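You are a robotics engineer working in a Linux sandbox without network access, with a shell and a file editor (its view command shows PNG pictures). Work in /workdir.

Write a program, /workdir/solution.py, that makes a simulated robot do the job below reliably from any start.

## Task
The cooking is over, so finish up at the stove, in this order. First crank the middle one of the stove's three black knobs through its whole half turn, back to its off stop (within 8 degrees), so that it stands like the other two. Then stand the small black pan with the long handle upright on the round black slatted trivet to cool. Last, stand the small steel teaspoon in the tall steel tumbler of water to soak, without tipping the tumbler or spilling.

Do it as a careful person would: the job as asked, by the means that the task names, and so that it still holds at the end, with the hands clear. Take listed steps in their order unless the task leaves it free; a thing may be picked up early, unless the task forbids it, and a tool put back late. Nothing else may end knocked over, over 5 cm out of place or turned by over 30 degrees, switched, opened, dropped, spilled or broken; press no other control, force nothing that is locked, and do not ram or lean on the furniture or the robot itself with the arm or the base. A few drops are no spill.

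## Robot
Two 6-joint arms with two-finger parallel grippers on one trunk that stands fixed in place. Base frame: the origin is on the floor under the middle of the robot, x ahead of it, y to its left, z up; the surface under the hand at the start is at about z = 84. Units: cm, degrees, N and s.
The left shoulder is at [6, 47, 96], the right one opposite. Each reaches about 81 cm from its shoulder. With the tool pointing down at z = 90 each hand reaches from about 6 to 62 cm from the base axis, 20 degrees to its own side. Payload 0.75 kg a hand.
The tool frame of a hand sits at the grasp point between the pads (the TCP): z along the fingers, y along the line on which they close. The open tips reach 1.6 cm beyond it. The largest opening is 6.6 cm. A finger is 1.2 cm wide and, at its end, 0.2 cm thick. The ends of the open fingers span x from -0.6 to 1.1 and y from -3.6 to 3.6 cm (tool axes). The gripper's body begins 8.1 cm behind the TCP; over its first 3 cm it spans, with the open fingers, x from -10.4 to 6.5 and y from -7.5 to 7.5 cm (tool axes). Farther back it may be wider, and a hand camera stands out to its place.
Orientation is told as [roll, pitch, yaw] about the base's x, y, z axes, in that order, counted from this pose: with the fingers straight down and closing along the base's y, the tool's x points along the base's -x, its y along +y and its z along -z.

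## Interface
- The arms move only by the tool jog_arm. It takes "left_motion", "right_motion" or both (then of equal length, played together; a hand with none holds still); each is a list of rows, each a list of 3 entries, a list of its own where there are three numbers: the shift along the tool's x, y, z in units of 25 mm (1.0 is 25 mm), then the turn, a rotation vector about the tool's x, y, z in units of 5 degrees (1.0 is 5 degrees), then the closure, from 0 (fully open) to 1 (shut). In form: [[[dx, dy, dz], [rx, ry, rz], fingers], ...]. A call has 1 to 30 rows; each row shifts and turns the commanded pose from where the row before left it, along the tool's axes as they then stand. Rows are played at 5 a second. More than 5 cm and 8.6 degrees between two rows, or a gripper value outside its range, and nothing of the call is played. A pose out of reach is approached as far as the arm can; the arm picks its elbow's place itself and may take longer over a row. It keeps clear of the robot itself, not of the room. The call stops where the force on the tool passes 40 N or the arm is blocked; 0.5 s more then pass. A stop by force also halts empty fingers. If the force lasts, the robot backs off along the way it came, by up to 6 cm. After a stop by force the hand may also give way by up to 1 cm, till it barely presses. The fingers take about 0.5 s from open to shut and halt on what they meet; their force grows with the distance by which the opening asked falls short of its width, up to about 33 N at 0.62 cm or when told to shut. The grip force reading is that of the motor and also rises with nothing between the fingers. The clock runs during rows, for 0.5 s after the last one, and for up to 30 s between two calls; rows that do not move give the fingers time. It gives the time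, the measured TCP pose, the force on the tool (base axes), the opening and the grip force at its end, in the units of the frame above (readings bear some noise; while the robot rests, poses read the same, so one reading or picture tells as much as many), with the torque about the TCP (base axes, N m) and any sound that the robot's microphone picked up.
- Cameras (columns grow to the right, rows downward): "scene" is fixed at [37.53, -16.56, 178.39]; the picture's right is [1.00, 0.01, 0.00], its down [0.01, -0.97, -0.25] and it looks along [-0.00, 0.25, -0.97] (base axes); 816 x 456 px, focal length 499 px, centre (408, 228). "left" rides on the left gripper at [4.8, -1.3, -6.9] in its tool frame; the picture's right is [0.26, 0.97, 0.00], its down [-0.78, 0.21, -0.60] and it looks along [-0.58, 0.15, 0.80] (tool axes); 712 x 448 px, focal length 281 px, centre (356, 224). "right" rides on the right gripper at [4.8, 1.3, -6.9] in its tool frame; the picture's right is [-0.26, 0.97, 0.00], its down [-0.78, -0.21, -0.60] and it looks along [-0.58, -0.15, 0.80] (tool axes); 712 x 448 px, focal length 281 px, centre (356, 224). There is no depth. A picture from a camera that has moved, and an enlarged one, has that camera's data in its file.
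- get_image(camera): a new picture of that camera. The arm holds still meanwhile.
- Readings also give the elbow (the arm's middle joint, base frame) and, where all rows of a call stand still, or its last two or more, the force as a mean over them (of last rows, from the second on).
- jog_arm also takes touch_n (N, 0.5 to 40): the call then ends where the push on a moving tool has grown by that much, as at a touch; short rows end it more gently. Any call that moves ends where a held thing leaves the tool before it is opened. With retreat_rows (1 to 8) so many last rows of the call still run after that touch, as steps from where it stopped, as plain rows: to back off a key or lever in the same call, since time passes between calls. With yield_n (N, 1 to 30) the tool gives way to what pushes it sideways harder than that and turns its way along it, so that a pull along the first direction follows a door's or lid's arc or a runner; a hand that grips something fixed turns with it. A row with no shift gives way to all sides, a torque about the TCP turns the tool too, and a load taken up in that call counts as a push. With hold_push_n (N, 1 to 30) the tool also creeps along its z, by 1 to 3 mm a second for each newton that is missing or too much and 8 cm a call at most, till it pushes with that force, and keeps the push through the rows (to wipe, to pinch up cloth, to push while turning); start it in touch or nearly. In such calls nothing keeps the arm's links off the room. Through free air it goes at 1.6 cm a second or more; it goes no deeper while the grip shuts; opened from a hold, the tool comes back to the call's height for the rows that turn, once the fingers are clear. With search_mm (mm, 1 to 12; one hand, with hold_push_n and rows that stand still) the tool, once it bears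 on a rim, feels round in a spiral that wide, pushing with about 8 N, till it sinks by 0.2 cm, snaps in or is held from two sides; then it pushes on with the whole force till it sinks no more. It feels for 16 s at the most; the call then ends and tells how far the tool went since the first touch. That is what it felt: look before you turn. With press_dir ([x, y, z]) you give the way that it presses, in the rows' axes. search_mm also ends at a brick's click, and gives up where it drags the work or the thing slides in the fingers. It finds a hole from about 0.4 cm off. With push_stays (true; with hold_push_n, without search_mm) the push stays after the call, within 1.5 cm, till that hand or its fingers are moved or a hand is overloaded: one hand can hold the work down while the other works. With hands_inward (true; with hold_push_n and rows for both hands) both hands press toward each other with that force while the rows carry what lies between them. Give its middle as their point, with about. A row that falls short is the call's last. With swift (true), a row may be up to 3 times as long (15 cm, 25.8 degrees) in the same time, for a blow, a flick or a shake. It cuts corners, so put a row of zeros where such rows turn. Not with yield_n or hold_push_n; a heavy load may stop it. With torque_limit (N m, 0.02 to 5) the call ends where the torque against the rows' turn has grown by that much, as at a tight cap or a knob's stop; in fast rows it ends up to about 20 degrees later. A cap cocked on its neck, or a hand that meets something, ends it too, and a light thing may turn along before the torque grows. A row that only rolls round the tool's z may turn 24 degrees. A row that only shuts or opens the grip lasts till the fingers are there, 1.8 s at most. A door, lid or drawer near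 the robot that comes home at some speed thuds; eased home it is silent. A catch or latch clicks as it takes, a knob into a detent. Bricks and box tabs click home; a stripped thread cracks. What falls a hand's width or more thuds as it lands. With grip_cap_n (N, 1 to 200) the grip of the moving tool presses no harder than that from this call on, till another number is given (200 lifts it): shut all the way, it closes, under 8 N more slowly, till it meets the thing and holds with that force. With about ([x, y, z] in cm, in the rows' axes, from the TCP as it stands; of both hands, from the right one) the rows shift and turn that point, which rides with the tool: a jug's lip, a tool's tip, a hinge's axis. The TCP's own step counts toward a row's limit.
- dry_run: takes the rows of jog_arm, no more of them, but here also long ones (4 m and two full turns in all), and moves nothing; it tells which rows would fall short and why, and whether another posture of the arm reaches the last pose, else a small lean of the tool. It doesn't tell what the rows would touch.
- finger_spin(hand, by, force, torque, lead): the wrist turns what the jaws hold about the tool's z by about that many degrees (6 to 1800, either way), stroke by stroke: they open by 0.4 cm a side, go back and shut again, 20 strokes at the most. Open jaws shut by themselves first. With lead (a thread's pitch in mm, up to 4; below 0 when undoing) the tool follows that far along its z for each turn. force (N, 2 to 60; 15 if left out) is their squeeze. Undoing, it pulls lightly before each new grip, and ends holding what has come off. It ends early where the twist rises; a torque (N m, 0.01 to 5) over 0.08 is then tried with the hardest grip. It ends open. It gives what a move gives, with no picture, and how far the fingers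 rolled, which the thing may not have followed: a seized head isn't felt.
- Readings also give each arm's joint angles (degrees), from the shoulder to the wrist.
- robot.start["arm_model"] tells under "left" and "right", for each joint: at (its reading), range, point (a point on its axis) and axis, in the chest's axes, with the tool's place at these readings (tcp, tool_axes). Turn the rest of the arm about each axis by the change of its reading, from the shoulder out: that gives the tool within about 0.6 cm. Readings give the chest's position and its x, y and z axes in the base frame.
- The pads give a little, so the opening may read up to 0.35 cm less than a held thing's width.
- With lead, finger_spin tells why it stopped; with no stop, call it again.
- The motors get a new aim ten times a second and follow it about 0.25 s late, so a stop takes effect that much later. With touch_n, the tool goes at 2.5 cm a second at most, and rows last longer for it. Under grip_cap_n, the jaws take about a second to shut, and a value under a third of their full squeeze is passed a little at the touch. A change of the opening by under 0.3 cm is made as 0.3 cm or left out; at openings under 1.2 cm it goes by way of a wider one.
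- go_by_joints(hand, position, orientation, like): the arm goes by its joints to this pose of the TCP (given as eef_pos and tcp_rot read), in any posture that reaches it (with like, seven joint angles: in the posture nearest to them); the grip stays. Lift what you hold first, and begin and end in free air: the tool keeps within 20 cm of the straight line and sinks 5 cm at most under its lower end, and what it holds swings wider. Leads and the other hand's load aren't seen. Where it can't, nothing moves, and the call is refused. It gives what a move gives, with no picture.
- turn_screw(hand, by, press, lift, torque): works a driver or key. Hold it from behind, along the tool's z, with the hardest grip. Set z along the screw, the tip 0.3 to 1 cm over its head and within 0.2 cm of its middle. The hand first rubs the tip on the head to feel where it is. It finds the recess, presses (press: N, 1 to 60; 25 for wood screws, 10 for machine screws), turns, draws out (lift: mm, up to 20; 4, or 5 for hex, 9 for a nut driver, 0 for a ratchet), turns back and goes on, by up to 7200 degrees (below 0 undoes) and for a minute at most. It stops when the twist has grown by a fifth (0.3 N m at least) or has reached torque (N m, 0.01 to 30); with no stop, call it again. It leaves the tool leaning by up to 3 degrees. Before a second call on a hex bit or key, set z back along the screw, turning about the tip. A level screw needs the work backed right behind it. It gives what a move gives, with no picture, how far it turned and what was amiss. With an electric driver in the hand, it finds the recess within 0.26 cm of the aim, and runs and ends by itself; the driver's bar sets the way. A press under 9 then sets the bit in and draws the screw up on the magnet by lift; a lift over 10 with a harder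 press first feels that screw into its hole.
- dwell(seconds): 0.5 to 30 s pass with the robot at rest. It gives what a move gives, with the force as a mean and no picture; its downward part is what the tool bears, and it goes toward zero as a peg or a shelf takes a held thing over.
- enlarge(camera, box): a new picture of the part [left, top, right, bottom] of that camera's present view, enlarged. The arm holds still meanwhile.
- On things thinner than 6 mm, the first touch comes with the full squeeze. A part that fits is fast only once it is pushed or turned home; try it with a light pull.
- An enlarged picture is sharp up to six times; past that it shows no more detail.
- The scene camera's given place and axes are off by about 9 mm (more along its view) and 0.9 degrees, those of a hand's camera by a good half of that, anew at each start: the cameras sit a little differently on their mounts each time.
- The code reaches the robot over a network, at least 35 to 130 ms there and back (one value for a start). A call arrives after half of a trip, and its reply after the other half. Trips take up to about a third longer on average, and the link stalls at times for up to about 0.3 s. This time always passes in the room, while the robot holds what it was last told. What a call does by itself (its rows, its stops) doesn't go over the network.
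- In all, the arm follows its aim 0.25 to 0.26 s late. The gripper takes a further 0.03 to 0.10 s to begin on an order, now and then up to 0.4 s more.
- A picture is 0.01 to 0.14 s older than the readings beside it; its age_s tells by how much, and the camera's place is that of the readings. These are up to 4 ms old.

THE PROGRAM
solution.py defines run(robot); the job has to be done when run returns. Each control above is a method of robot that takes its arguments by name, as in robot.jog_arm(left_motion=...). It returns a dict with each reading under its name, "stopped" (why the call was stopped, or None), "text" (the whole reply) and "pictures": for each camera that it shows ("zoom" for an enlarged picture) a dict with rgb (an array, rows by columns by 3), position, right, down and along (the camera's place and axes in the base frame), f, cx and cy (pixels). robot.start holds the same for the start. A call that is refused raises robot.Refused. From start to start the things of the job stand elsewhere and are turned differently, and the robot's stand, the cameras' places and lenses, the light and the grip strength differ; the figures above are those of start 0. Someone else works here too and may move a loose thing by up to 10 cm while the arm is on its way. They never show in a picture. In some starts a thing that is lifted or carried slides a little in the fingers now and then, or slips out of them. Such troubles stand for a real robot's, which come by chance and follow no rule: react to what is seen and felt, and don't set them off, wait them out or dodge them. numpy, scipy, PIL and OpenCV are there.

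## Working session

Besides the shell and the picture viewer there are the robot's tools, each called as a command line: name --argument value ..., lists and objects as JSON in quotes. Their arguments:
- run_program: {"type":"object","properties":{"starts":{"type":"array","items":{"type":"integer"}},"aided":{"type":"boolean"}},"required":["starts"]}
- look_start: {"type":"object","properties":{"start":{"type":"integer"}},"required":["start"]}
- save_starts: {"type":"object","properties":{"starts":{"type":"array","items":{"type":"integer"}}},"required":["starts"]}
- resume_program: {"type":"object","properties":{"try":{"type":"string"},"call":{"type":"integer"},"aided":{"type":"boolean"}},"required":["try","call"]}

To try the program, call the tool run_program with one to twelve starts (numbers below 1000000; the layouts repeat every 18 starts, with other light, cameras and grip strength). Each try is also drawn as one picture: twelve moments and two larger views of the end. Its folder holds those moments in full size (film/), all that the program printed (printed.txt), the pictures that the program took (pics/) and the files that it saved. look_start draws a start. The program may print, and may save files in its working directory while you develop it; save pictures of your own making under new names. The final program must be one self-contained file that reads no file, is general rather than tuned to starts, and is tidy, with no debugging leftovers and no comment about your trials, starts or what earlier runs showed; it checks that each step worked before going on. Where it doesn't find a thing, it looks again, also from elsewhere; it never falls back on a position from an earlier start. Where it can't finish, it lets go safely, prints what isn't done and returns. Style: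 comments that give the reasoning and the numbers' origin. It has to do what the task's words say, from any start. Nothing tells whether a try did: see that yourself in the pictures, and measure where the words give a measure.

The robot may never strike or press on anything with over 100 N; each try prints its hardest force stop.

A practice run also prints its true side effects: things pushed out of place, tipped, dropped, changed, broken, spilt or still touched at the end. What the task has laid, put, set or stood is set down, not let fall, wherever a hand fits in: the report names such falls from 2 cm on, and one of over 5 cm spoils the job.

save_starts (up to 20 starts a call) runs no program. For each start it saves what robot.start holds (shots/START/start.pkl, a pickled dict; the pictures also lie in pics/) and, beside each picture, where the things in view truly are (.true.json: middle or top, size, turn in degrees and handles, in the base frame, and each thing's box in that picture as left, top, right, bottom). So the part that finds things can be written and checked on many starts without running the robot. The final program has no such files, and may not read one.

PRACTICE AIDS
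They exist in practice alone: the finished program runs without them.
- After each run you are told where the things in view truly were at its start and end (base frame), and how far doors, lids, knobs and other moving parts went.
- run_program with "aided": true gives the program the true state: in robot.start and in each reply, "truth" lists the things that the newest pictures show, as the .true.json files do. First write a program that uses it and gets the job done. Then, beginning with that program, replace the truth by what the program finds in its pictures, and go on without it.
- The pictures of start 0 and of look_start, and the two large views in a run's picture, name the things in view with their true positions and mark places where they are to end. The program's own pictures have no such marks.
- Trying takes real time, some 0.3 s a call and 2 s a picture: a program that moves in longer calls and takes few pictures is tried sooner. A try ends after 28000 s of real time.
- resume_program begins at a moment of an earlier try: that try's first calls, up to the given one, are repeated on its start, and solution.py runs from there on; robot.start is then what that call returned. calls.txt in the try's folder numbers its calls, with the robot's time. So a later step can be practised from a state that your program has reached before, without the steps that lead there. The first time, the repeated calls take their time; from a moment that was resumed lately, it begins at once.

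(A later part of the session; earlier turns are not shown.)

View /workdir/tmp/m0.png

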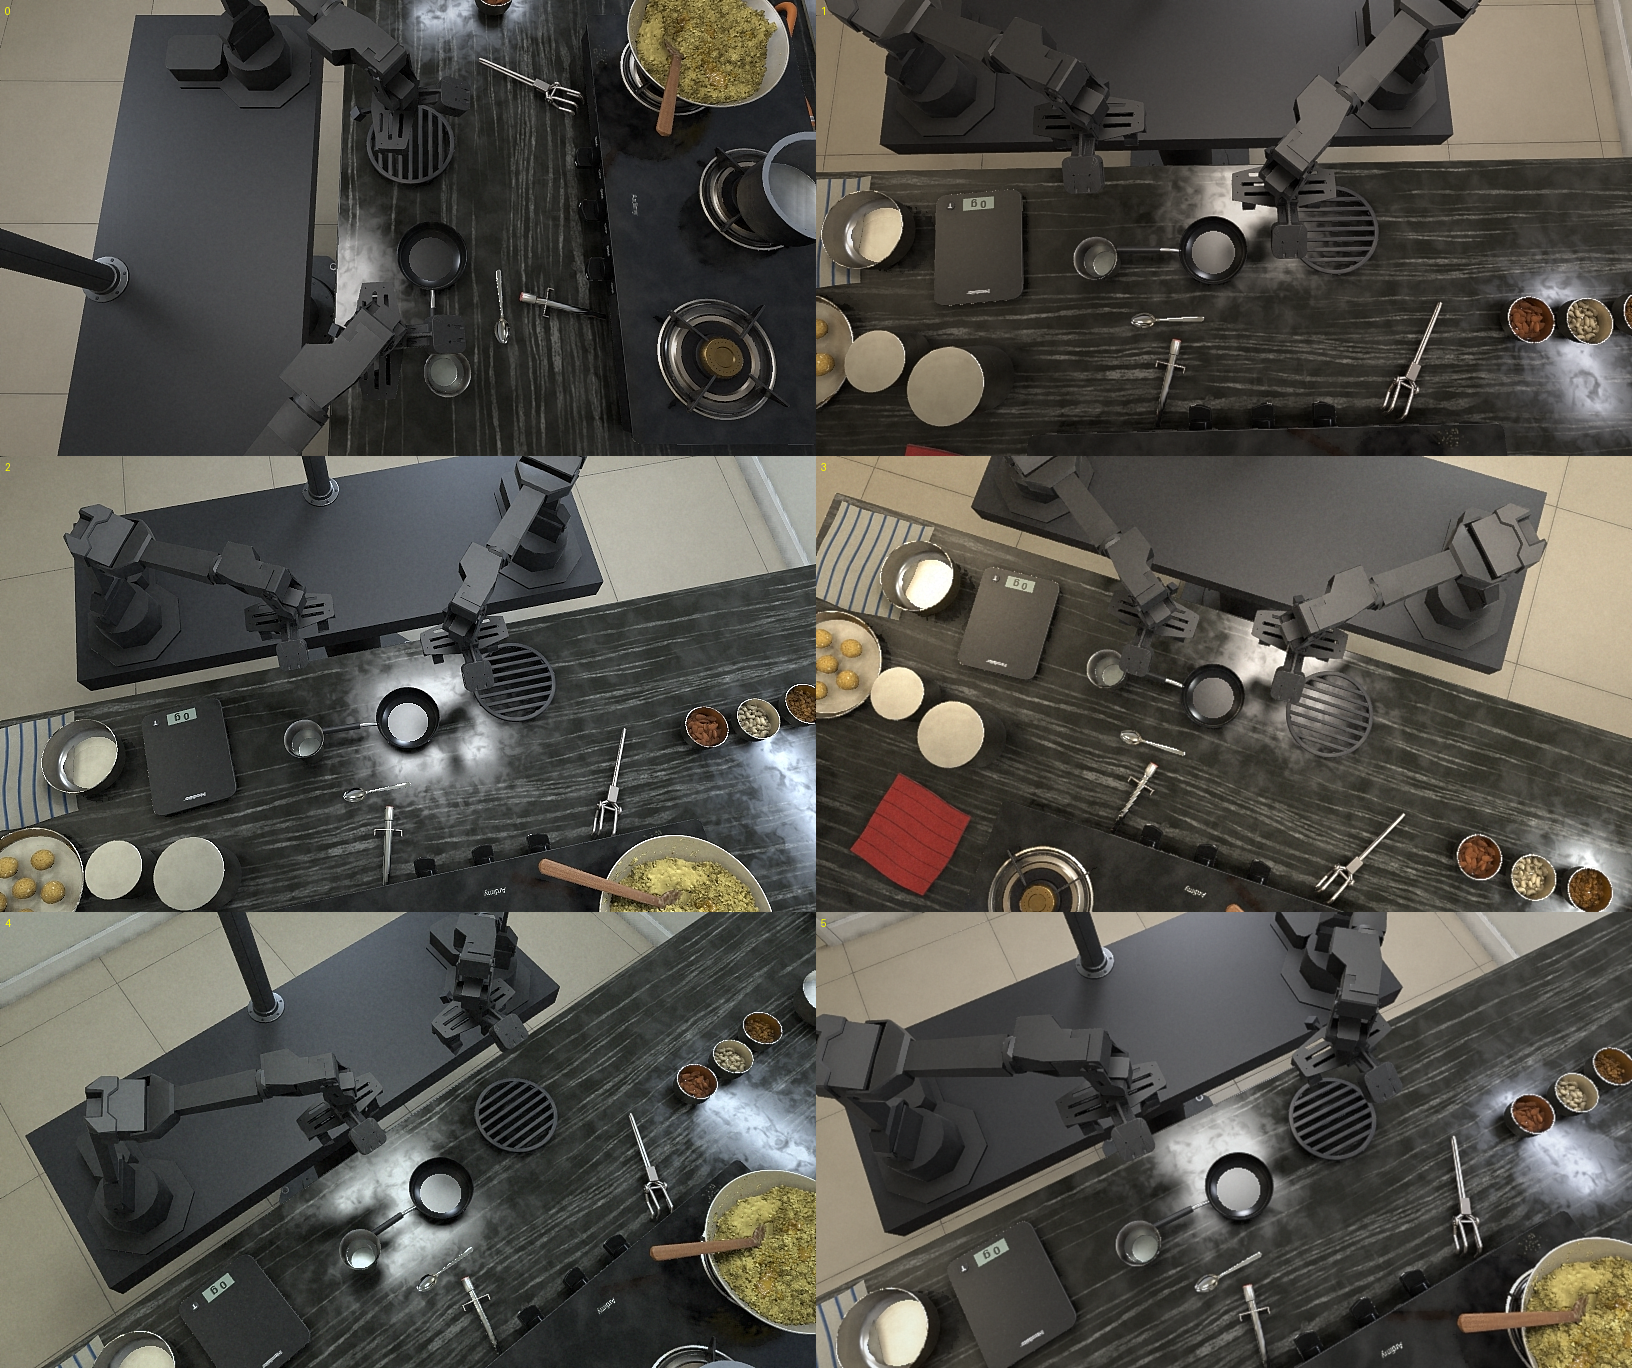

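View /workdir/tmp/m1.png

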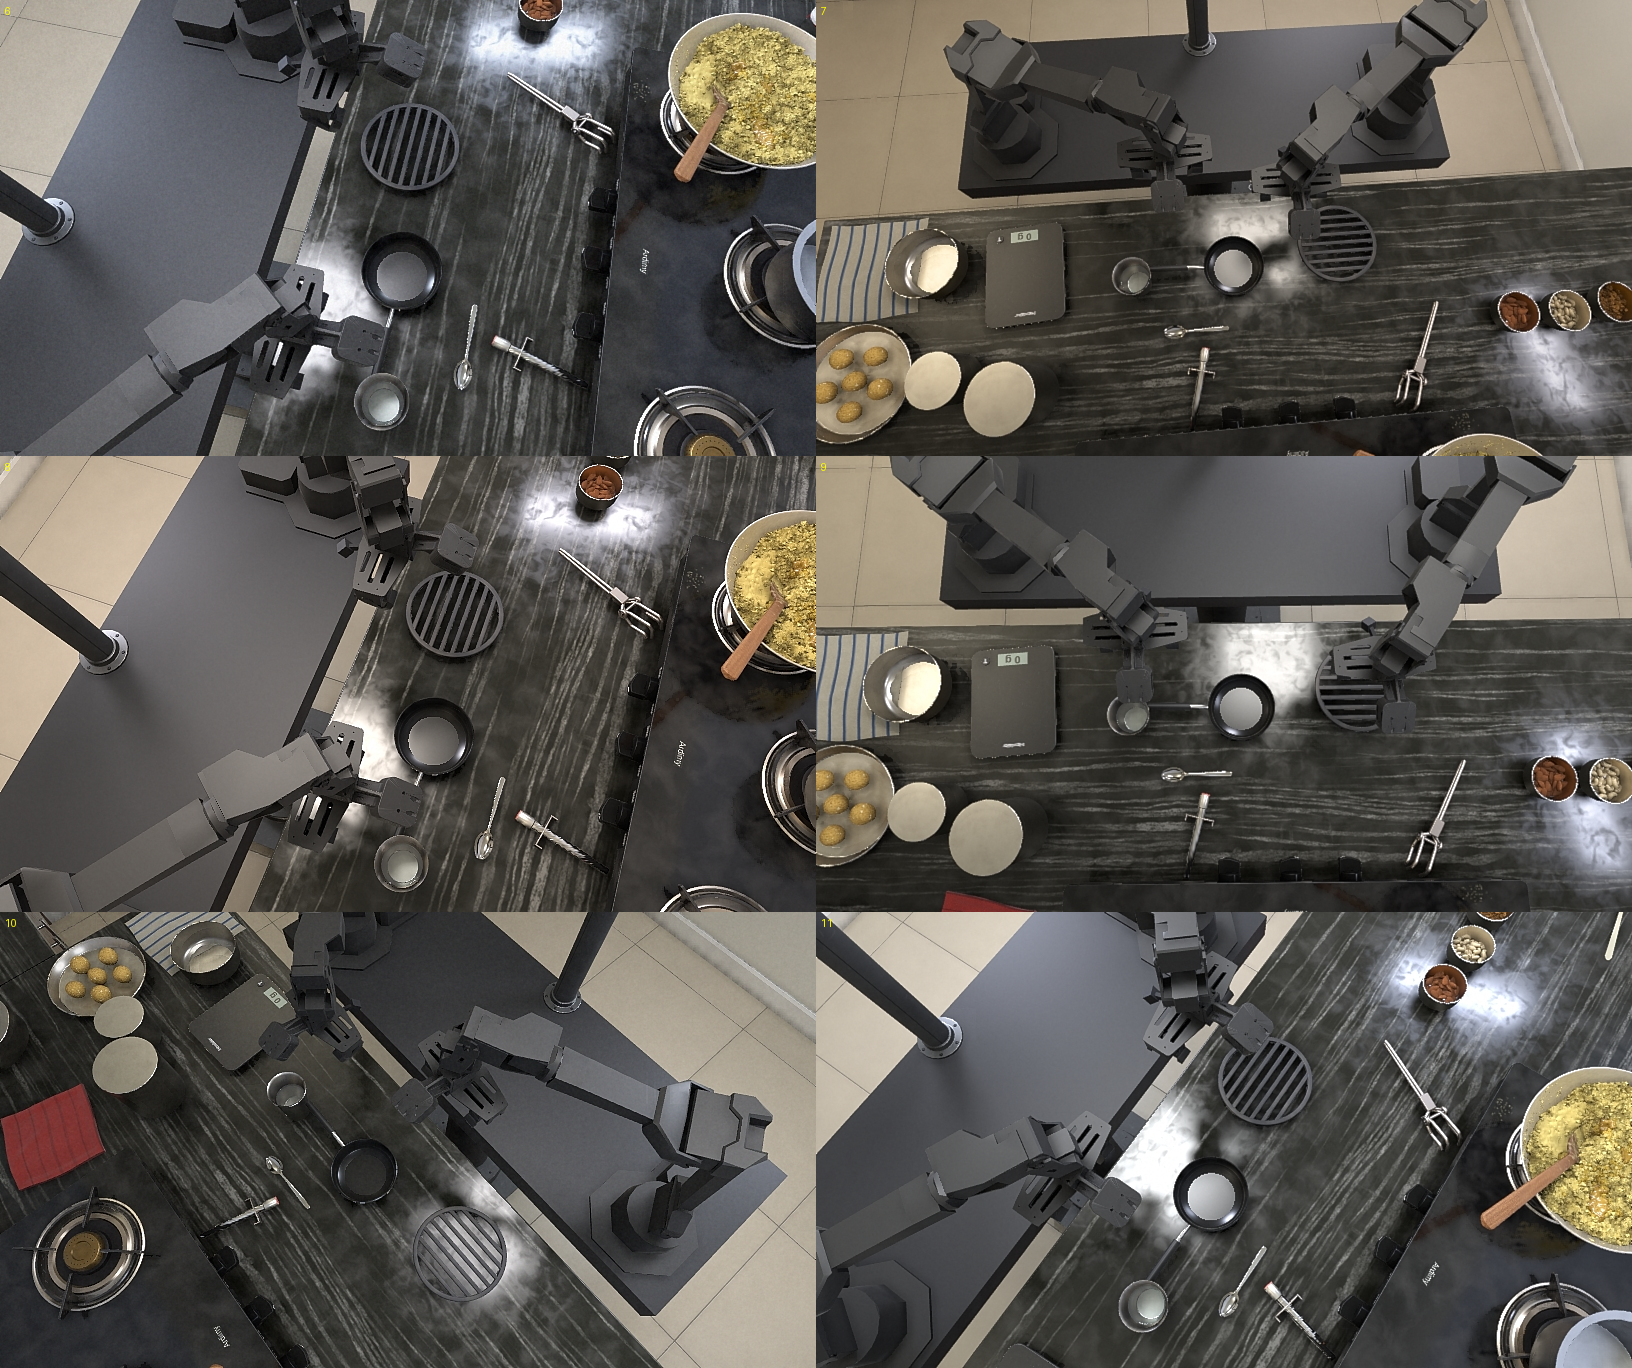

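View /workdir/tmp/m2.png

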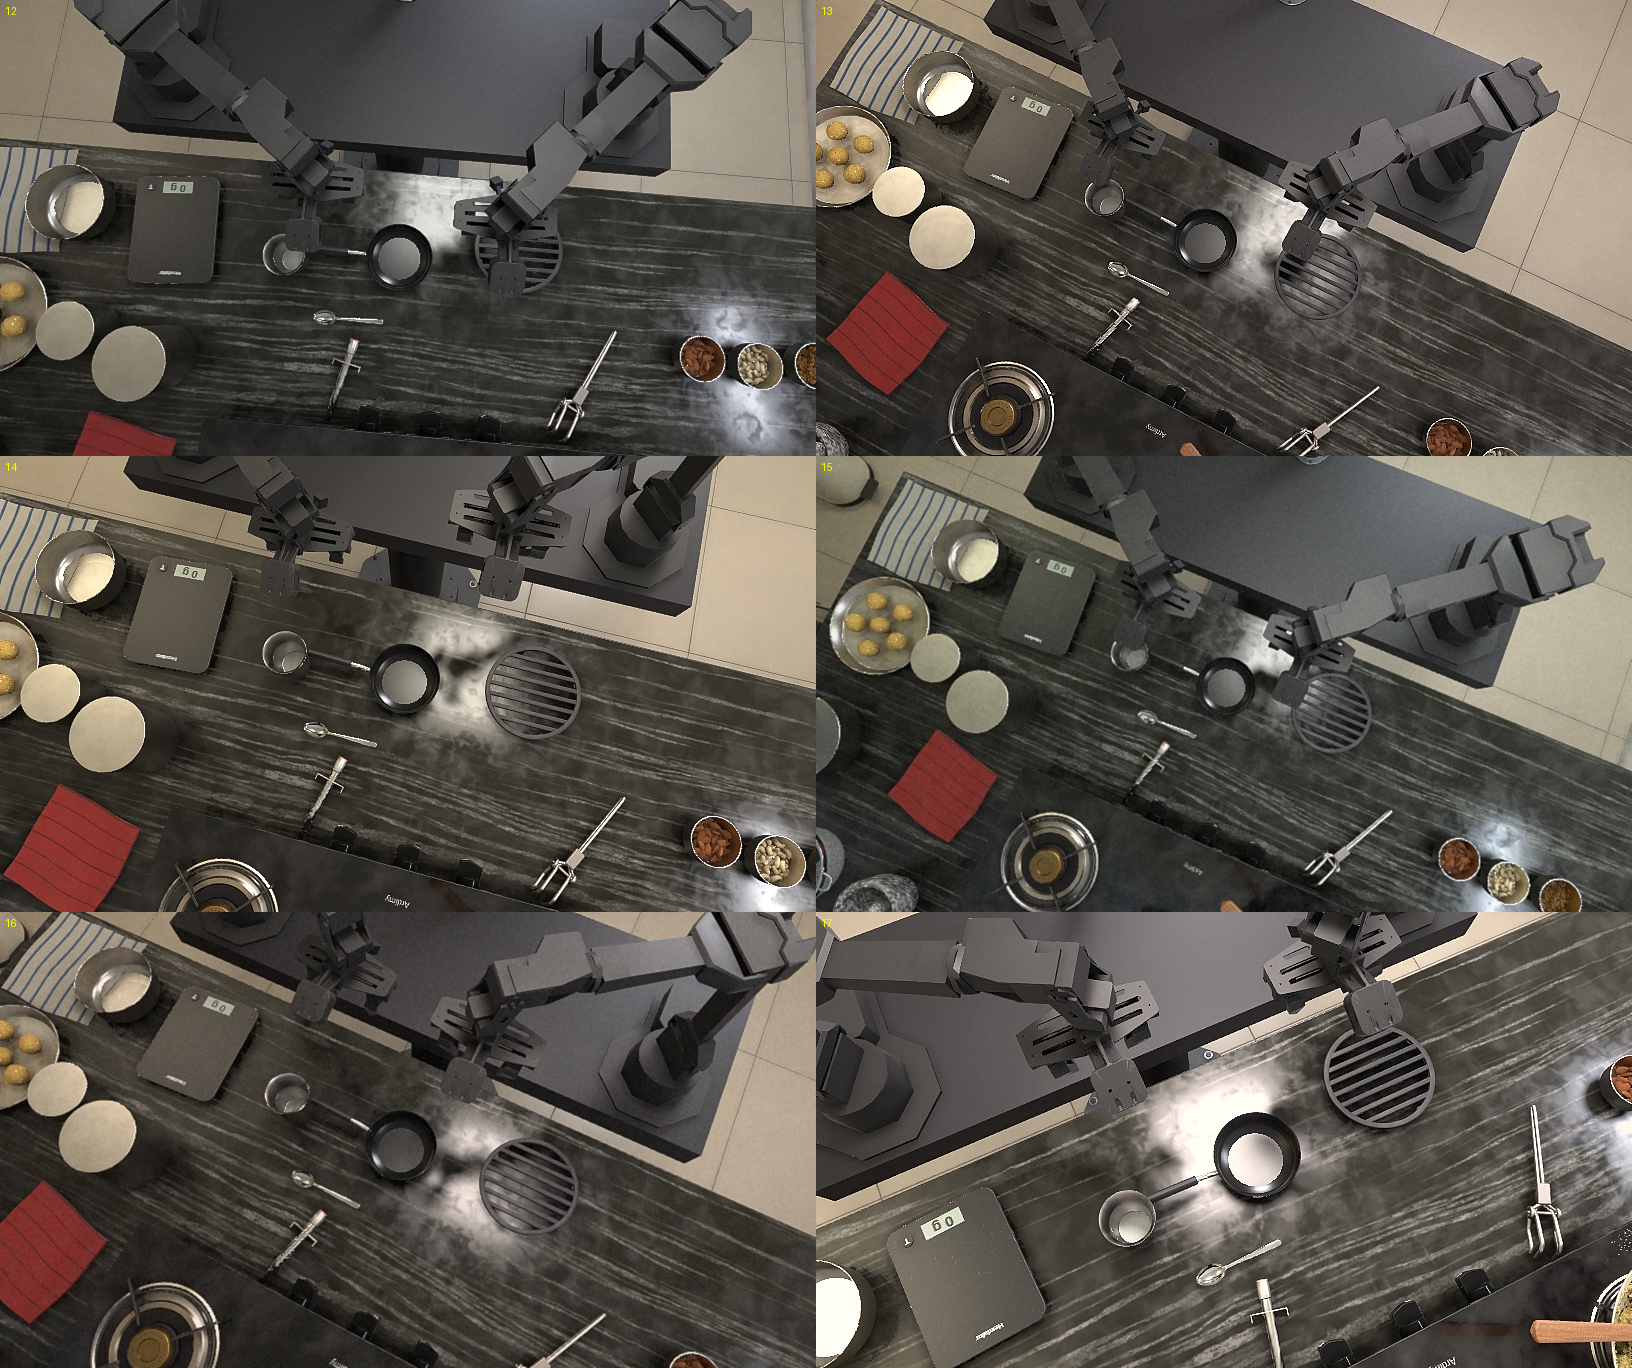

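```bash
cd /workdir; cat > tmp/tab.py <<'E'
import json,pickle,numpy as np,sys
for s in range(18):
    T={}
    for c in ('scene','left','right'):
        for t in json.load(open(f'shots/{s}/pics/000_{c}.true.json'))['things']:
            if 'centre' in t: T[t['name']]=t
    d=pickle.load(open(f'shots/{s}/start.pkl','rb'))
    def f(n):
        t=T.get(n)
        if not t: return '-'
        return f"{t['centre']} {t.get('yaw',t.get('axis'))}"
    print(s,'K',f('middle gas knob'),T['middle gas knob']['now'],'P',f('small black tempering pan'),'Tr',f('trivet'),'S',f('teaspoon'),'Tu',f('steel tumbler'),'Li',f('steel gas lighter'))
    p=d['pictures']['scene']
    print('     cam',p['position'],p['along'],p['f'],d['pictures']['left']['f'],d['pictures']['right']['f'],d['left_eef_pos'],d['right_eef_pos'], T['small black tempering pan']['size'],T['steel tumbler']['size'],T['teaspoon']['size'])
E
python3 tmp/tab.py
```

```text
0 K [72.7, 12.4, 88.9] [-1.0, 0.0, 0.0] 180.0 P [42.0, -1.7, 87.3] -90.0 Tr [38.0, 28.0, 84.9] -90.0 S [55.0, -5.0, 84.7] -90.0 Tu [44.0, -17.0, 89.2] -90.0 Li [68.0, -5.5, 84.9] 166.0
     cam [ 37.53 -16.56 178.39] [-0.0017  0.2544 -0.9671] 499.1 280.6 280.6 [35.37, 22.31, 102.99] [33.07, -12.73, 102.94] [24.7, 12.9, 6.7] [7.7, 7.5, 10.4] [14.0, 2.9, 1.4]
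1 K [72.7, 17.4, 88.9] [-1.0, 0.0, 0.0] 180.0 P [42.0, 3.2, 87.3] -90.0 Tr [38.0, 33.0, 84.9] -90.0 S [55.0, 0.0, 84.7] -90.0 Tu [44.0, -12.0, 89.2] -90.0 Li [68.0, -0.5, 84.9] 166.0
     cam [ 57.13   9.59 181.74] [-0.1932  0.0033 -0.9811] 491.2 280.6 280.6 [36.64, 20.21, 103.04] [28.06, -7.46, 108.92] [24.7, 12.9, 6.7] [7.7, 7.5, 10.4] [14.0, 2.9, 1.4]
2 K [72.7, 17.4, 88.9] [-1.0, 0.0, 0.0] 180.0 P [42.0, 3.2, 87.3] -90.0 Tr [38.0, 33.0, 84.9] -90.0 S [55.0, 0.0, 84.7] -90.0 Tu [44.0, -12.0, 89.2] -90.0 Li [68.0, -0.5, 84.9] 166.0
     cam [ 79.72   1.56 211.66] [-0.3304  0.0696 -0.9413] 626.4 280.6 280.6 [36.55, 20.35, 103.05] [27.83, -8.08, 106.84] [24.7, 12.9, 6.7] [7.7, 7.5, 10.4] [14.0, 2.9, 1.4]
3 K [72.7, 12.4, 88.9] [-1.0, 0.0, 0.0] 180.0 P [42.0, -1.7, 87.3] -90.0 Tr [38.0, 28.0, 84.9] -90.0 S [55.0, -5.0, 84.7] -90.0 Tu [44.0, -17.0, 89.2] -90.0 Li [68.0, -5.5, 84.9] 166.0
     cam [ 56.79  12.48 216.27] [-0.1435 -0.0434 -0.9887] 626.4 280.6 280.6 [31.7, 15.8, 108.07] [34.35, -8.54, 102.99] [24.7, 12.9, 6.7] [7.7, 7.5, 10.4] [14.0, 2.9, 1.4]
4 K [72.7, 12.4, 88.9] [-1.0, 0.0, 0.0] 180.0 P [42.0, -1.7, 87.3] -90.0 Tr [38.0, 28.0, 84.9] -90.0 S [55.0, -5.0, 84.7] -90.0 Tu [44.0, -17.0, 89.2] -90.0 Li [68.0, -5.5, 84.9] 166.0
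     cam [ 72.75 -25.52 208.36] [-0.3228  0.2536 -0.9119] 626.4 280.6 280.6 [29.22, 20.01, 112.06] [27.89, -7.89, 105.83] [24.7, 12.9, 6.7] [7.7, 7.5, 10.4] [14.0, 2.9, 1.4]
5 K [72.7, 12.4, 88.9] [-1.0, 0.0, 0.0] 180.0 P [42.0, -1.7, 87.3] -90.0 Tr [38.0, 28.0, 84.9] -90.0 S [55.0, -5.0, 84.7] -90.0 Tu [44.0, -17.0, 89.2] -90.0 Li -
     cam [ 57.63  -9.21 179.11] [-0.2809  0.1509 -0.9478] 494.0 280.6 280.6 [34.58, 23.59, 106.54] [27.19, -10.1, 107.46] [24.7, 12.9, 6.7] [7.7, 7.5, 10.4] [14.0, 2.9, 1.4]
6 K [72.7, 12.4, 88.9] [-1.0, 0.0, 0.0] 180.0 P [42.0, -1.7, 87.3] -90.0 Tr [38.0, 28.0, 84.9] -90.0 S [55.0, -5.0, 84.7] -90.0 Tu [44.0, -17.0, 89.2] -90.0 Li [68.0, -5.5, 84.9] 166.0
     cam [ 48.47 -21.45 176.67] [-0.0775  0.3552 -0.9316] 568.9 280.6 280.6 [30.4, 18.32, 111.2] [32.77, -13.39, 102.94] [24.7, 12.9, 6.7] [7.7, 7.5, 10.4] [14.0, 2.9, 1.4]
7 K [72.7, 12.4, 88.9] [-1.0, 0.0, 0.0] 180.0 P [42.0, -1.8, 87.3] -90.0 Tr [38.0, 28.0, 84.9] -90.0 S [55.0, -5.0, 84.7] -90.0 Tu [44.0, -17.0, 89.2] -90.0 Li [68.0, -5.5, 84.9] 166.0
     cam [6.1500e+01 1.2000e-01 1.7972e+02] [-0.2916  0.0237 -0.9562] 426.8 280.6 280.6 [32.48, 14.18, 102.99] [28.19, -6.81, 107.82] [24.7, 12.9, 6.7] [7.7, 7.5, 10.4] [14.0, 2.9, 1.4]
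8 K [72.7, 12.4, 88.9] [-1.0, 0.0, 0.0] 180.0 P [42.0, -1.7, 87.3] -90.0 Tr [38.0, 28.0, 84.9] -90.0 S [55.0, -5.0, 84.7] -90.0 Tu [44.0, -17.0, 89.2] -90.0 Li [68.0, -5.5, 84.9] 166.0
     cam [ 47.66 -20.24 177.19] [-0.1153  0.338  -0.934 ] 559.4 280.6 280.6 [30.6, 17.83, 108.74] [33.15, -12.47, 102.95] [24.7, 12.9, 6.7] [7.7, 7.5, 10.4] [14.0, 2.9, 1.4]
9 K [72.7, 12.4, 88.9] [-1.0, 0.0, 0.0] 180.0 P [42.0, -1.7, 87.3] -90.0 Tr [38.0, 28.0, 84.9] -90.0 S [55.0, -5.0, 84.7] -90.0 Tu [44.0, -17.0, 89.2] -90.0 Li [68.0, -5.5, 84.9] 166.0
     cam [ 53.56   1.51 181.29] [-0.1608  0.001  -0.987 ] 482.4 280.6 280.6 [37.57, 23.83, 103.06] [33.26, -12.18, 105.12] [24.7, 12.9, 6.7] [7.7, 7.5, 10.4] [14.0, 2.9, 1.4]
10 K [72.7, 12.4, 88.9] [-1.0, 0.0, 0.0] 180.0 P [42.0, -1.7, 87.3] -90.0 Tr [38.0, 28.0, 84.9] -90.0 S [55.0, -5.0, 84.7] -90.0 Tu [44.0, -17.0, 89.2] -90.0 Li [68.0, -5.5, 84.9] 166.0
     cam [ 51.54  29.31 178.77] [-0.2271 -0.2646 -0.9373] 481.6 280.6 280.6 [26.61, 11.63, 109.91] [32.74, -13.52, 102.92] [24.7, 12.9, 6.7] [7.7, 7.5, 10.4] [14.0, 2.9, 1.4]
11 K [72.7, 12.4, 88.9] [-1.0, 0.0, 0.0] 180.0 P [42.0, -1.7, 87.3] -90.0 Tr [38.0, 28.0, 84.9] -90.0 S [55.0, -5.0, 84.7] -90.0 Tu [44.0, -17.0, 89.2] -90.0 Li [68.0, -5.5, 84.9] 166.0
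     cam [ 52.58  -7.2  180.28] [-0.1512  0.2251 -0.9625] 524.7 280.6 280.6 [29.83, 19.15, 110.5] [28.1, -7.08, 106.03] [24.7, 12.9, 6.7] [7.7, 7.5, 10.4] [14.0, 2.9, 1.4]
12 K [72.7, 12.4, 88.9] [-1.0, 0.0, 0.0] 180.0 P [42.0, -1.8, 87.3] -90.0 Tr [38.0, 28.0, 84.9] -90.0 S [55.0, -5.0, 84.7] -90.0 Tu [44.0, -17.0, 89.2] -90.0 Li [68.0, -5.5, 84.9] 166.0
     cam [ 52.28   5.22 181.63] [-0.1527 -0.0105 -0.9882] 468.3 280.6 280.6 [37.09, 19.44, 103.04] [34.02, -9.75, 102.88] [24.7, 12.9, 6.7] [7.7, 7.5, 10.4] [14.0, 2.9, 1.4]
13 K [72.7, 17.4, 88.9] [-1.0, 0.0, 0.0] 180.0 P [42.0, 3.2, 87.3] -90.0 Tr [38.0, 33.0, 84.9] -90.0 S [55.0, 0.0, 84.7] -90.0 Tu [44.0, -12.0, 89.2] -90.0 Li [68.0, -0.5, 84.9] 166.0
     cam [ 62.17  24.38 215.66] [-0.2062 -0.1016 -0.9732] 626.4 280.6 280.6 [32.41, 26.47, 112.48] [34.08, -9.48, 102.96] [24.7, 12.9, 6.7] [7.7, 7.5, 10.4] [14.0, 2.9, 1.4]
14 K [77.7, 17.4, 88.9] [-1.0, 0.0, 0.0] 180.0 P [47.0, 3.3, 87.3] -90.0 Tr [43.0, 33.0, 84.9] -90.0 S [60.0, 0.0, 84.7] -90.0 Tu [49.0, -12.0, 89.2] -90.0 Li [73.0, -0.5, 84.9] 166.0
     cam [ 65.46  14.88 180.9 ] [-0.2025 -0.0492 -0.9781] 513.1 280.6 280.6 [30.33, 18.28, 112.27] [34.14, -9.25, 102.96] [24.7, 12.9, 6.7] [7.7, 7.5, 10.4] [14.0, 2.9, 1.4]
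15 K [72.7, 12.4, 88.9] [-1.0, 0.0, 0.0] 180.0 P [42.0, -1.7, 87.3] -90.0 Tr [38.0, 28.0, 84.9] -90.0 S [55.0, -5.0, 84.7] -90.0 Tu [44.0, -17.0, 89.2] -90.0 Li [68.0, -5.5, 84.9] 166.0
     cam [ 51.19   8.55 181.78] [-0.107  -0.0476 -0.9931] 424.0 280.6 280.6 [32.15, 14.89, 103.08] [33.18, -12.3, 102.91] [24.7, 12.9, 6.7] [7.7, 7.5, 10.4] [14.0, 2.9, 1.4]
16 K [72.7, 17.4, 88.9] [-1.0, 0.0, 0.0] 180.0 P [42.0, 3.3, 87.3] -90.0 Tr [38.0, 33.0, 84.9] -90.0 S [55.0, 0.0, 84.7] -90.0 Tu [44.0, -12.0, 89.2] -90.0 Li [68.0, -0.5, 84.9] 166.0
     cam [ 65.6   22.65 179.  ] [-0.2641 -0.1263 -0.9562] 517.5 280.6 280.6 [31.13, 17.04, 108.09] [28.28, -6.43, 104.96] [24.7, 12.9, 6.7] [7.7, 7.5, 10.4] [14.0, 2.9, 1.4]
17 K [72.7, 12.4, 88.9] [-1.0, 0.0, 0.0] 180.0 P [42.0, -1.7, 87.3] -90.0 Tr [38.0, 28.0, 84.9] -90.0 S [55.0, -5.0, 84.7] -90.0 Tu [44.0, -17.0, 89.2] -90.0 Li -
     cam [ 62.31 -10.66 177.75] [-0.2638  0.1236 -0.9566] 617.0 280.6 280.6 [31.43, 16.4, 109.21] [26.95, -10.73, 107.78] [24.7, 12.9, 6.7] [7.7, 7.5, 10.4] [14.0, 2.9, 1.4]
```

```bash
cd /workdir
mkdir -p dev; cat > dev/base.py <<'E'
import time, pickle
import numpy as np, cv2
from scipy.spatial.transform import Rotation as Rot
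DOWN = np.diag([-1.0, 1.0, -1.0])
def unit(v):
    v=np.asarray(v,float); return v/np.linalg.norm(v)
def rot(axis,deg): return Rot.from_rotvec(unit(axis)*np.radians(deg)).as_matrix()
def from_rpy(r): return Rot.from_euler('xyz',r,degrees=True).as_matrix()@DOWN
def to_rpy(R): return Rot.from_matrix(R@DOWN).as_euler('xyz',degrees=True)
def frame(z,y):
    z=unit(z); y=unit(np.asarray(y,float)-z*np.dot(y,z)); return np.column_stack([np.cross(y,z),y,z])
def pose(r,h): return np.array(r[h+'_eef_pos'],float), from_rpy(r[h+'_tcp_rot'])
def rows_between(p0,R0,p1,R1,g,step=2.5,turn=6.0):
    rv=Rot.from_matrix(R0.T@R1).as_rotvec()
    n=max(1,int(np.ceil(max(np.linalg.norm(p1-p0)/step,np.degrees(np.linalg.norm(rv))/turn))))
    rows=[];R=R0.copy()
    for i in range(n):
        rows.append([(R.T@(p1-p0)/n/2.5).tolist(),(np.degrees(rv)/n/5).tolist(),g])
        R=R@Rot.from_rotvec(rv/n).as_matrix()
    return rows
def show(tag,r,h):
    print(tag,'t',r['t'],r[h+'_eef_pos'],r[h+'_tcp_rot'],'F',r[h+'_ft_force'],'T',r[h+'_torque'],'gap',r[h+'_finger_gap'],r[h+'_gripper_force'],'q',r[h+'_joint angles'],r['stopped'],list(r.get('pictures',{})))
def project(pic,P):
    d=np.asarray(P,float)-pic['position']; z=d@pic['along']
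    return np.stack([pic['cx']+pic['f']*(d@pic['right'])/z,pic['cy']+pic['f']*(d@pic['down'])/z],-1)
def truth(r,name):
    t=r['truth']
    t=t['things'] if isinstance(t,dict) else t
    return [x for x in t if x['name']==name and 'centre' in x][0]
E
cat > dev/e1.py <<'E'
def run(robot):
    r=robot.start
    print(type(r['truth']), str(r['truth'])[:300])
    sc=r['pictures']['scene']
    k=np.array(truth(r,'middle gas knob')['centre'])
    def zoom(P,w):
        u,v=project(sc,P); z=robot.enlarge(camera='scene',box=[int(u-w),int(v-w*0.7),int(u+w),int(v+w*0.7)])
        p=z['pictures']['zoom']; print({a:(b if a!='rgb' else b.shape) for a,b in p.items()})
    zoom(k,90); zoom(truth(r,'teaspoon')['centre'],70); zoom(np.array(truth(r,'small black tempering pan')['centre'])+[0,-4,0],110)
    h='left'
    p,R=pose(r,h)
    r=robot.jog_arm(left_motion=[[[0,0,0],[0,0,0],0]]*2); show('still',r,h); print(r['text'])
    r=robot.jog_arm(left_motion=[[[0,0,0],[0,0,0],0]]*2); show('still',r,h)
    R1=frame([np.cos(np.radians(35)),0,-np.sin(np.radians(35))],[0,1,0]); p1=k+[-12,0,10]
    rows=rows_between(p,R,p1,R1,0)
    print(robot.dry_run(left_motion=rows))
    r=robot.jog_arm(left_motion=rows); show('a',r,h); print(p1,to_rpy(R1))
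    r=robot.jog_arm(left_motion=[[[0,0,0],[0,0,0],0]]*2); show('still',r,h)
    r=robot.jog_arm(left_motion=[[[0,0,0],[0,0,0],0]]*2); show('still',r,h)
    robot.get_image(camera='left')
    R2=frame([np.cos(np.radians(28)),0,-np.sin(np.radians(28))],[0,1,0]); p2=k+[-6,0,3]
    r=robot.jog_arm(left_motion=rows_between(p1,R1,p2,R2,0)); show('b',r,h); print(p2,to_rpy(R2))
    r=robot.get_image(camera='left'); print(r['text'][:600]); pic=r['pictures']['left']
    u,v=project(pic,k); robot.enlarge(camera='left',box=[int(u-120),int(v-90),int(u+120),int(v+90)])
    robot.get_image(camera='scene')
E
cat dev/base.py dev/e1.py > solution.py
```

```text
(no output)
```

run_program --starts '[17]' --aided true

```text
start 17: the program crashed; ended at 0 s after 1 calls; force stops 0; side effects: none; picture: runs/002_start17/film.png
truly, at the start (base frame, cm): middle gas knob middle [72.7, 12.4, 88.9], turned to 180.0 degrees (shut 0.0, open 180.0); small black tempering pan middle [42.0, -1.7, 87.3], turned -90.0 degrees; trivet top [38.0, 28.0, 85.8], turned -90.0 degrees; teaspoon middle [55.0, -5.0, 84.7], turned -90.0 degrees; tumbler top [44.0, -17.0, 84.4], turned -90.0 degrees; steel tumbler middle [44.0, -17.0, 89.2], turned -90.0 degrees; trivet middle [38.0, 28.0, 84.9], turned -90.0 degrees; kitchen scale middle [40.0, -42.0, 84.9], turned -86.0 degrees; lighter plunger middle [60.1, -3.6, 85.0], slid to -0.0 (shut 0.0, open 1.4); kitchen scale tare button middle [31.8, -48.1, 85.9], slid to -0.0 (shut 0.0, open 0.2)
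truly, at the end (base frame, cm): middle gas knob middle [72.7, 12.4, 88.9], turned to 180.0 degrees (shut 0.0, open 180.0); small black tempering pan middle [42.0, -1.7, 87.3], turned -90.0 degrees; trivet top [38.0, 28.0, 85.8], turned -90.0 degrees; teaspoon middle [55.0, -5.0, 84.7], turned -90.0 degrees; tumbler top [44.0, -17.0, 84.4], turned -90.0 degrees; steel tumbler middle [44.0, -17.0, 89.2], turned -90.0 degrees; trivet middle [38.0, 28.0, 84.9], turned -90.0 degrees; kitchen scale middle [40.0, -42.0, 84.9], turned -86.0 degrees; lighter plunger middle [60.1, -3.6, 85.0], slid to -0.0 (shut 0.0, open 1.4); kitchen scale tare button middle [31.8, -48.1, 85.9], slid to -0.0 (shut 0.0, open 0.2)
truly, parts that move: middle gas knob turns from 0 (shut) to 180 (open) degrees: 180 at the start, 180 to 180 on the way, 180 at the end; lighter plunger slides from 0 (shut) to 14 (open) mm: -0 at the start, -0 to -0 on the way, -0 at the end; kitchen scale tare button slides from 0 (shut) to 2 (open) mm: -0 at the start, -0 to -0 on the way, -0 at the end
<class 'list'> [{'name': 'middle gas knob', 'centre': [72.7, 12.4, 88.9], 'handles': [[71.4, 12.4, 88.9]], 'moves': 'turns', 'axis': [-1.0, 0.0, 0.0], 'pivot': [74.4, 12.4, 88.9], 'now': 180.0, 'shut_open': [0.0, 180.0]}, {'name': 'small black tempering pan', 'centre': [42.0, -1.7, 87.3], 'size': [24.7, 12.9, 6.7]
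Traceback (most recent call last):
  File "solution.py", line 38, in run
    zoom(k,90); zoom(truth(r,'teaspoon')['centre'],70); zoom(np.array(truth(r,'small black tempering pan')['centre'])+[0,-4,0],110)
    ~~~~^^^^^^
  File "solution.py", line 36, in zoom
    u,v=project(sc,P); z=robot.enlarge(camera='scene',box=[int(u-w),int(v-w*0.7),int(u+w),int(v+w*0.7)])
                         ~~~~~~~~~~~~~^^^^^^^^^^^^^^^^^^^^^^^^^^^^^^^^^^^^^^^^^^^^^^^^^^^^^^^^^^^^^^^^^^
Refused: 476 is not a number from 0 to 456
```

```bash
cd /workdir; sed -i 's/box=\[int(u-w),int(v-w\*0.7),int(u+w),int(v+w\*0.7)\]/box=[max(0,int(u-w)),max(0,int(v-w*0.7)),min(816,int(u+w)),min(456,int(v+w*0.7))]/; s/box=\[int(u-120),int(v-90),int(u+120),int(v+90)\]/box=[int(u-120),max(0,int(v-90)),int(u+120),min(448,int(v+90))]/' dev/e1.py; cat dev/base.py dev/e1.py > solution.py
```

```text
(no output)
```

run_program --starts '[17]' --aided true

```text
start 17: the program ran to its end; ended at 9 s after 14 calls; force stops 0; side effects: none; picture: runs/003_start17/film.png
truly, at the start (base frame, cm): middle gas knob middle [72.7, 12.4, 88.9], turned to 180.0 degrees (shut 0.0, open 180.0); small black tempering pan middle [42.0, -1.7, 87.3], turned -90.0 degrees; trivet top [38.0, 28.0, 85.8], turned -90.0 degrees; teaspoon middle [55.0, -5.0, 84.7], turned -90.0 degrees; tumbler top [44.0, -17.0, 84.4], turned -90.0 degrees; steel tumbler middle [44.0, -17.0, 89.2], turned -90.0 degrees; trivet middle [38.0, 28.0, 84.9], turned -90.0 degrees; kitchen scale middle [40.0, -42.0, 84.9], turned -86.0 degrees; lighter plunger middle [60.1, -3.6, 85.0], slid to -0.0 (shut 0.0, open 1.4); kitchen scale tare button middle [31.8, -48.1, 85.9], slid to -0.0 (shut 0.0, open 0.2)
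truly, at the end (base frame, cm): middle gas knob middle [72.7, 12.4, 88.9], turned to 180.0 degrees (shut 0.0, open 180.0); small black tempering pan middle [42.0, -1.7, 87.3], turned -90.0 degrees; trivet top [38.0, 28.0, 85.8], turned -90.0 degrees; teaspoon middle [55.0, -5.0, 84.7], turned -90.0 degrees; right gas knob middle [72.7, 1.2, 88.9], turned to -0.0 degrees (shut 0.0, open 180.0); left gas knob middle [72.7, 23.3, 88.9], turned to -0.0 degrees (shut 0.0, open 180.0); lighter plunger middle [60.1, -3.6, 85.0], slid to -0.0 (shut 0.0, open 1.4); steel gas lighter middle [68.0, -5.5, 84.9], turned 166.0 degrees; steel tumbler middle [44.0, -17.0, 89.2], turned -90.0 degrees; steel pot tongs middle [63.6, 42.2, 85.6], turned 151.0 degrees; pot tongs handle middle [66.0, 40.9, 85.3], turned to -6.0 degrees (shut -6.0, open 35.0); wooden spoon middle [83.3, 32.2, 102.8], turned -116.0 degrees; trivet middle [38.0, 28.0, 84.9], turned -90.0 degrees; black pan support middle [100.7, 13.8, 94.4], turned -50.0 degrees; middle brass burner middle [100.7, 13.8, 94.3], turned -90.0 degrees; black pan support middle [89.2, -14.5, 94.4], turned -42.0 degrees
truly, parts that move: middle gas knob turns from 0 (shut) to 180 (open) degrees: 180 at the start, 180 to 180 on the way, 180 at the end; lighter plunger slides from 0 (shut) to 14 (open) mm: -0 at the start, -0 to -0 on the way, -0 at the end; kitchen scale tare button slides from 0 (shut) to 2 (open) mm: -0 at the start, -0 to -0 on the way, -0 at the end; right gas knob turns from 0 (shut) to 180 (open) degrees: -0 at the start, -0 to -0 on the way, -0 at the end; left gas knob turns from 0 (shut) to 180 (open) degrees: -0 at the start, -0 to -0 on the way, -0 at the end; pot tongs handle turns from -6 (shut)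 to 35 (open) degrees: -6 at the start, -6 to -6 on the way, -6 at the end
-120.0]
chest position: [0.01, -0.01, 95.99]
chest axes: [[1.0, 0.0, 0.0], [0.0, 1.0, 0.0], [0.0, 0.0, 1.0]]
still t 2.1 [31.42, 16.4, 109.21] [0.5, 0.5, -0.1] F [2.1, -1.5, 1.4] T [0.05, -0.02, 0.02] gap 6.6 0.0 q [50.2, 8.5, 0.0, 73.1, 0.1, 99.1, 50.1] None []
{'stopped': None, 'text': 'every row is in reach', 'every row is in reach': '', 'truth': [{'name': 'middle gas knob', 'centre': [72.7, 12.4, 88.9], 'handles': [[71.4, 12.4, 88.9]], 'moves': 'turns', 'axis': [-1.0, 0.0, 0.0], 'pivot': [74.4, 12.4, 88.9], 'now': 180.0, 'shut_open': [0.0, 180.0]}, {'name': 'small black tempering pan', 'centre': [42.0, -1.7, 87.3], 'size': [24.7, 12.9, 6.7], 'yaw': -90.0, 'tilt': 0, 'foot_top_z': [84.0, 90.7]}, {'name': 'trivet', 'top': [38.0, 28.0, 85.8], 'size': [12.2, 12.2], 'yaw': -90.0}, {'name': 'teaspoon', 'centre': [55.0, -5.0, 84.7], 'size': [14.0, 2.9, 1.4], 'yaw': -90.0, 'tilt': 0, 'foot_top_z': [84.0, 85.4], 'handles': [[55.0, -3.1, 84.7]]}, {'name': 'tumbler', 'top': [44.0, -17.0, 84.4], 'size': [3.5, 3.5], 'yaw': -90.0}, {'name': 'steel tumbler', 'centre': [44.0, -17.0, 89.2], 'size': [7.7, 7.5, 10.4], 'yaw': -90.0, 'tilt': 0, 'foot_top_z': [84.0, 94.4]}, {'name': 'trivet', 'centre': [38.0, 28.0, 84.9], 'size': [18.0, 18.0, 1.8], 'yaw': -90.0, 'tilt': 0, 'foot_top_z': [84.0, 85.8]}, {'name': 'kitchen scale', 'centre': [40.0, -42.0, 84.9], 'size': [17.0, 22.0, 1.8], 'yaw': -86.0, 'tilt': 0, 'foot_top_z': [84.0, 85.8]}, {'name': 'lighter plunger', 'centre': [60.1, -3.6, 85.0], 'moves': 'slides', 'axis': [0.97, -0.24, -0.02], 'now': -0.0, 'shut_open': [0.0, 1.4]}, {'name': 'kitchen scale tare button', 'centre': [31.8, -48.1, 85.9], 'handles': [[31.8, -48.1, 86.1]], 'moves': 'slides', 'axis': [0.0, 0.0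, -1.0], 'now': -0.0, 'shut_open': [0.0, 0.2]}], 'pictures': {}}
a t 5.4 [60.35, 12.53, 98.78] [-0.4, -54.0, 0.4] F [-15.2, 12.2, -0.8] T [0.16, 0.24, 0.35] gap 6.6 0.0 q [42.0, 35.2, 0.0, 67.4, -50.7, 44.3, 69.2] None []
[60.7 12.4 98.9] [  0. -55.   0.]
still t 6.3 [60.44, 12.49, 98.77] [-0.4, -54.2, 0.3] F [-15.8, 11.8, 0.0] T [0.2, 0.28, 0.36] gap 6.6 0.0 q [42.0, 35.3, 0.0, 67.3, -50.9, 44.1, 69.3] None []
still t 7.3 [60.51, 12.46, 98.78] [-0.3, -54.3, 0.2] F [-15.7, 13.6, -1.5] T [-0.03, 0.14, 0.14] gap 6.6 0.1 q [42.0, 35.5, 0.0, 67.1, -51.0, 44.1, 69.3] None []
b t 8.7 [66.31, 12.44, 91.86] [0.0, -61.4, 0.2] F [-16.8, 12.9, 2.8] T [0.14, 0.16, 0.43] gap 6.6 0.1 q [39.0, 49.2, 0.0, 59.5, -67.0, 37.1, 83.3] None []
[66.7 12.4 91.9] [  0. -62.   0.]
taken
```

```bash
cd /workdir; ls runs/003_start17 runs/003_start17/*/; head -c 2500 runs/003_start17/printed.txt | tail -c 2100; cat runs/003_start17/calls.txt
```

```text
runs/003_start17:
calls.txt
film
film.png
pics
printed.txt
solution.py

runs/003_start17/film/:
00_0s.png
01_0s.png
02_5s.png
03_5s.png
04_5s.png
05_5s.png
06_9s.png
07_9s.png
08_9s.png
09_9s.png
10_9s.png
11_9s.png

runs/003_start17/pics/:
000_left.json
000_left.png
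000_right.json
000_right.png
000_scene.json
000_scene.png
001_zoom.json
001_zoom.png
002_zoom.json
002_zoom.png
003_zoom.json
003_zoom.png
011_left.json
011_left.png
013_left.json
013_left.png
014_zoom.json
014_zoom.png
015_scene.json
015_scene.png
]), 'down': array([ 0.8662, -0.4059, -0.2913]), 'along': array([-0.2638,  0.1236, -0.9566]), 'f': 2654.4, 'cx': -379.2, 'cy': -524.8, 'age_s': 0.114, 'rgb': (456, 816, 3)}
{'position': array([ 62.31, -10.66, 177.75]), 'right': array([0.4243, 0.9055, 0.    ]), 'down': array([ 0.8662, -0.4059, -0.2913]), 'along': array([-0.2638,  0.1236, -0.9566]), 'f': 2871.1, 'cx': 347.5, 'cy': -349.0, 'age_s': 0.117, 'rgb': (456, 816, 3)}
{'position': array([ 62.31, -10.66, 177.75]), 'right': array([0.4243, 0.9055, 0.    ]), 'down': array([ 0.8662, -0.4059, -0.2913]), 'along': array([-0.2638,  0.1236, -0.9566]), 'f': 1827.0, 'cx': 490.9, 'cy': 97.7, 'age_s': 0.12, 'rgb': (456, 816, 3)}
still t 1.2 [31.42, 16.4, 109.21] [0.5, 0.5, -0.1] F [2.0, -0.7, 0.8] T [0.05, -0.03, 0.0] gap 6.6 0.1 q [50.2, 8.5, 0.0, 73.1, 0.1, 99.1, 50.1] None []
t: 1.2
left_eef_pos: [31.42, 16.4, 109.21]
left_tcp_rot: [0.5, 0.5, -0.1]
left_ft_force: [2.0, -0.7, 0.8]
left_mean force: [0.53, -0.77, 0.54]
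left_torque: [0.05, -0.03, 0.0]
left_finger_gap: 6.6
left_gripper_force: 0.1
left_joint angles: [50.2, 8.5, 0.0, 73.1, 0.1, 99.1, 50.1]
left_elbow: [12.59, 39.1, 124.8]
right_eef_pos: [26.94, -10.73, 107.78]
right_tcp_rot: [-0.6, 0.4, 0.1]
right_ft_force: [-2.6, -2.5, -3.4]
right_mean force: [-2.17, -3.08, -3.12]
right_torque: [0.3, -0.24, -0.01]
right_finger_gap: 6.6
right_gripper_force: 0.1
right_joint angles: [60.0, 12.6, 0.0, 70.2, 0.1, 98.0, 59.8]
right_elbow: [12.19, -36.32, 124.01]
left joints allow a turn about the tool's z of: [220.0, -120.0]
chest position: [0.01, -0.01, 95.99]
chest axes: [[1.0, 0.0, 0.0], [0.0, 1.0, 0.0], [0.0, 0.0, 1.0]]
still t 2.1 [31.42, 16.4, 109.21] [0.5, 0.5, -0.1] F [2.1, -1.5, 1.4] T [0.05, -0.02, 0.02] gap 6.6 0.0 q [50.2, 8.5, 0.0, 73.1, 0.1, 99.1, 50.1] None []
{'stopped': None, 'text': 'every row is in reach', 'every row is in reach': '', 'truth': [{'name': 'middle gas knob', 'centre': [72.7, 12.4, 88.9], 'handles': [[71.4, 12.4, 88.9]], 'moves': 'turns', 'axis': [-1.0, 0.0, 0.0], 'pivot': [74.4, 12.4, 88.9], 'now': 180.0, 'shut_open': [0.0, 180.0]}, {'name': 'small 1 0.1 s enlarge
2 0.1 s enlarge
3 0.2 s enlarge
4 1.2 s jog_arm
5 2.1 s jog_arm
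6 2.2 s dry_run
7 5.4 s jog_arm
8 6.3 s jog_arm
9 7.3 s jog_arm
10 7.3 s get_image
11 8.7 s jog_arm
12 8.8 s get_image
13 8.9 s enlarge
14 8.9 s get_image
```

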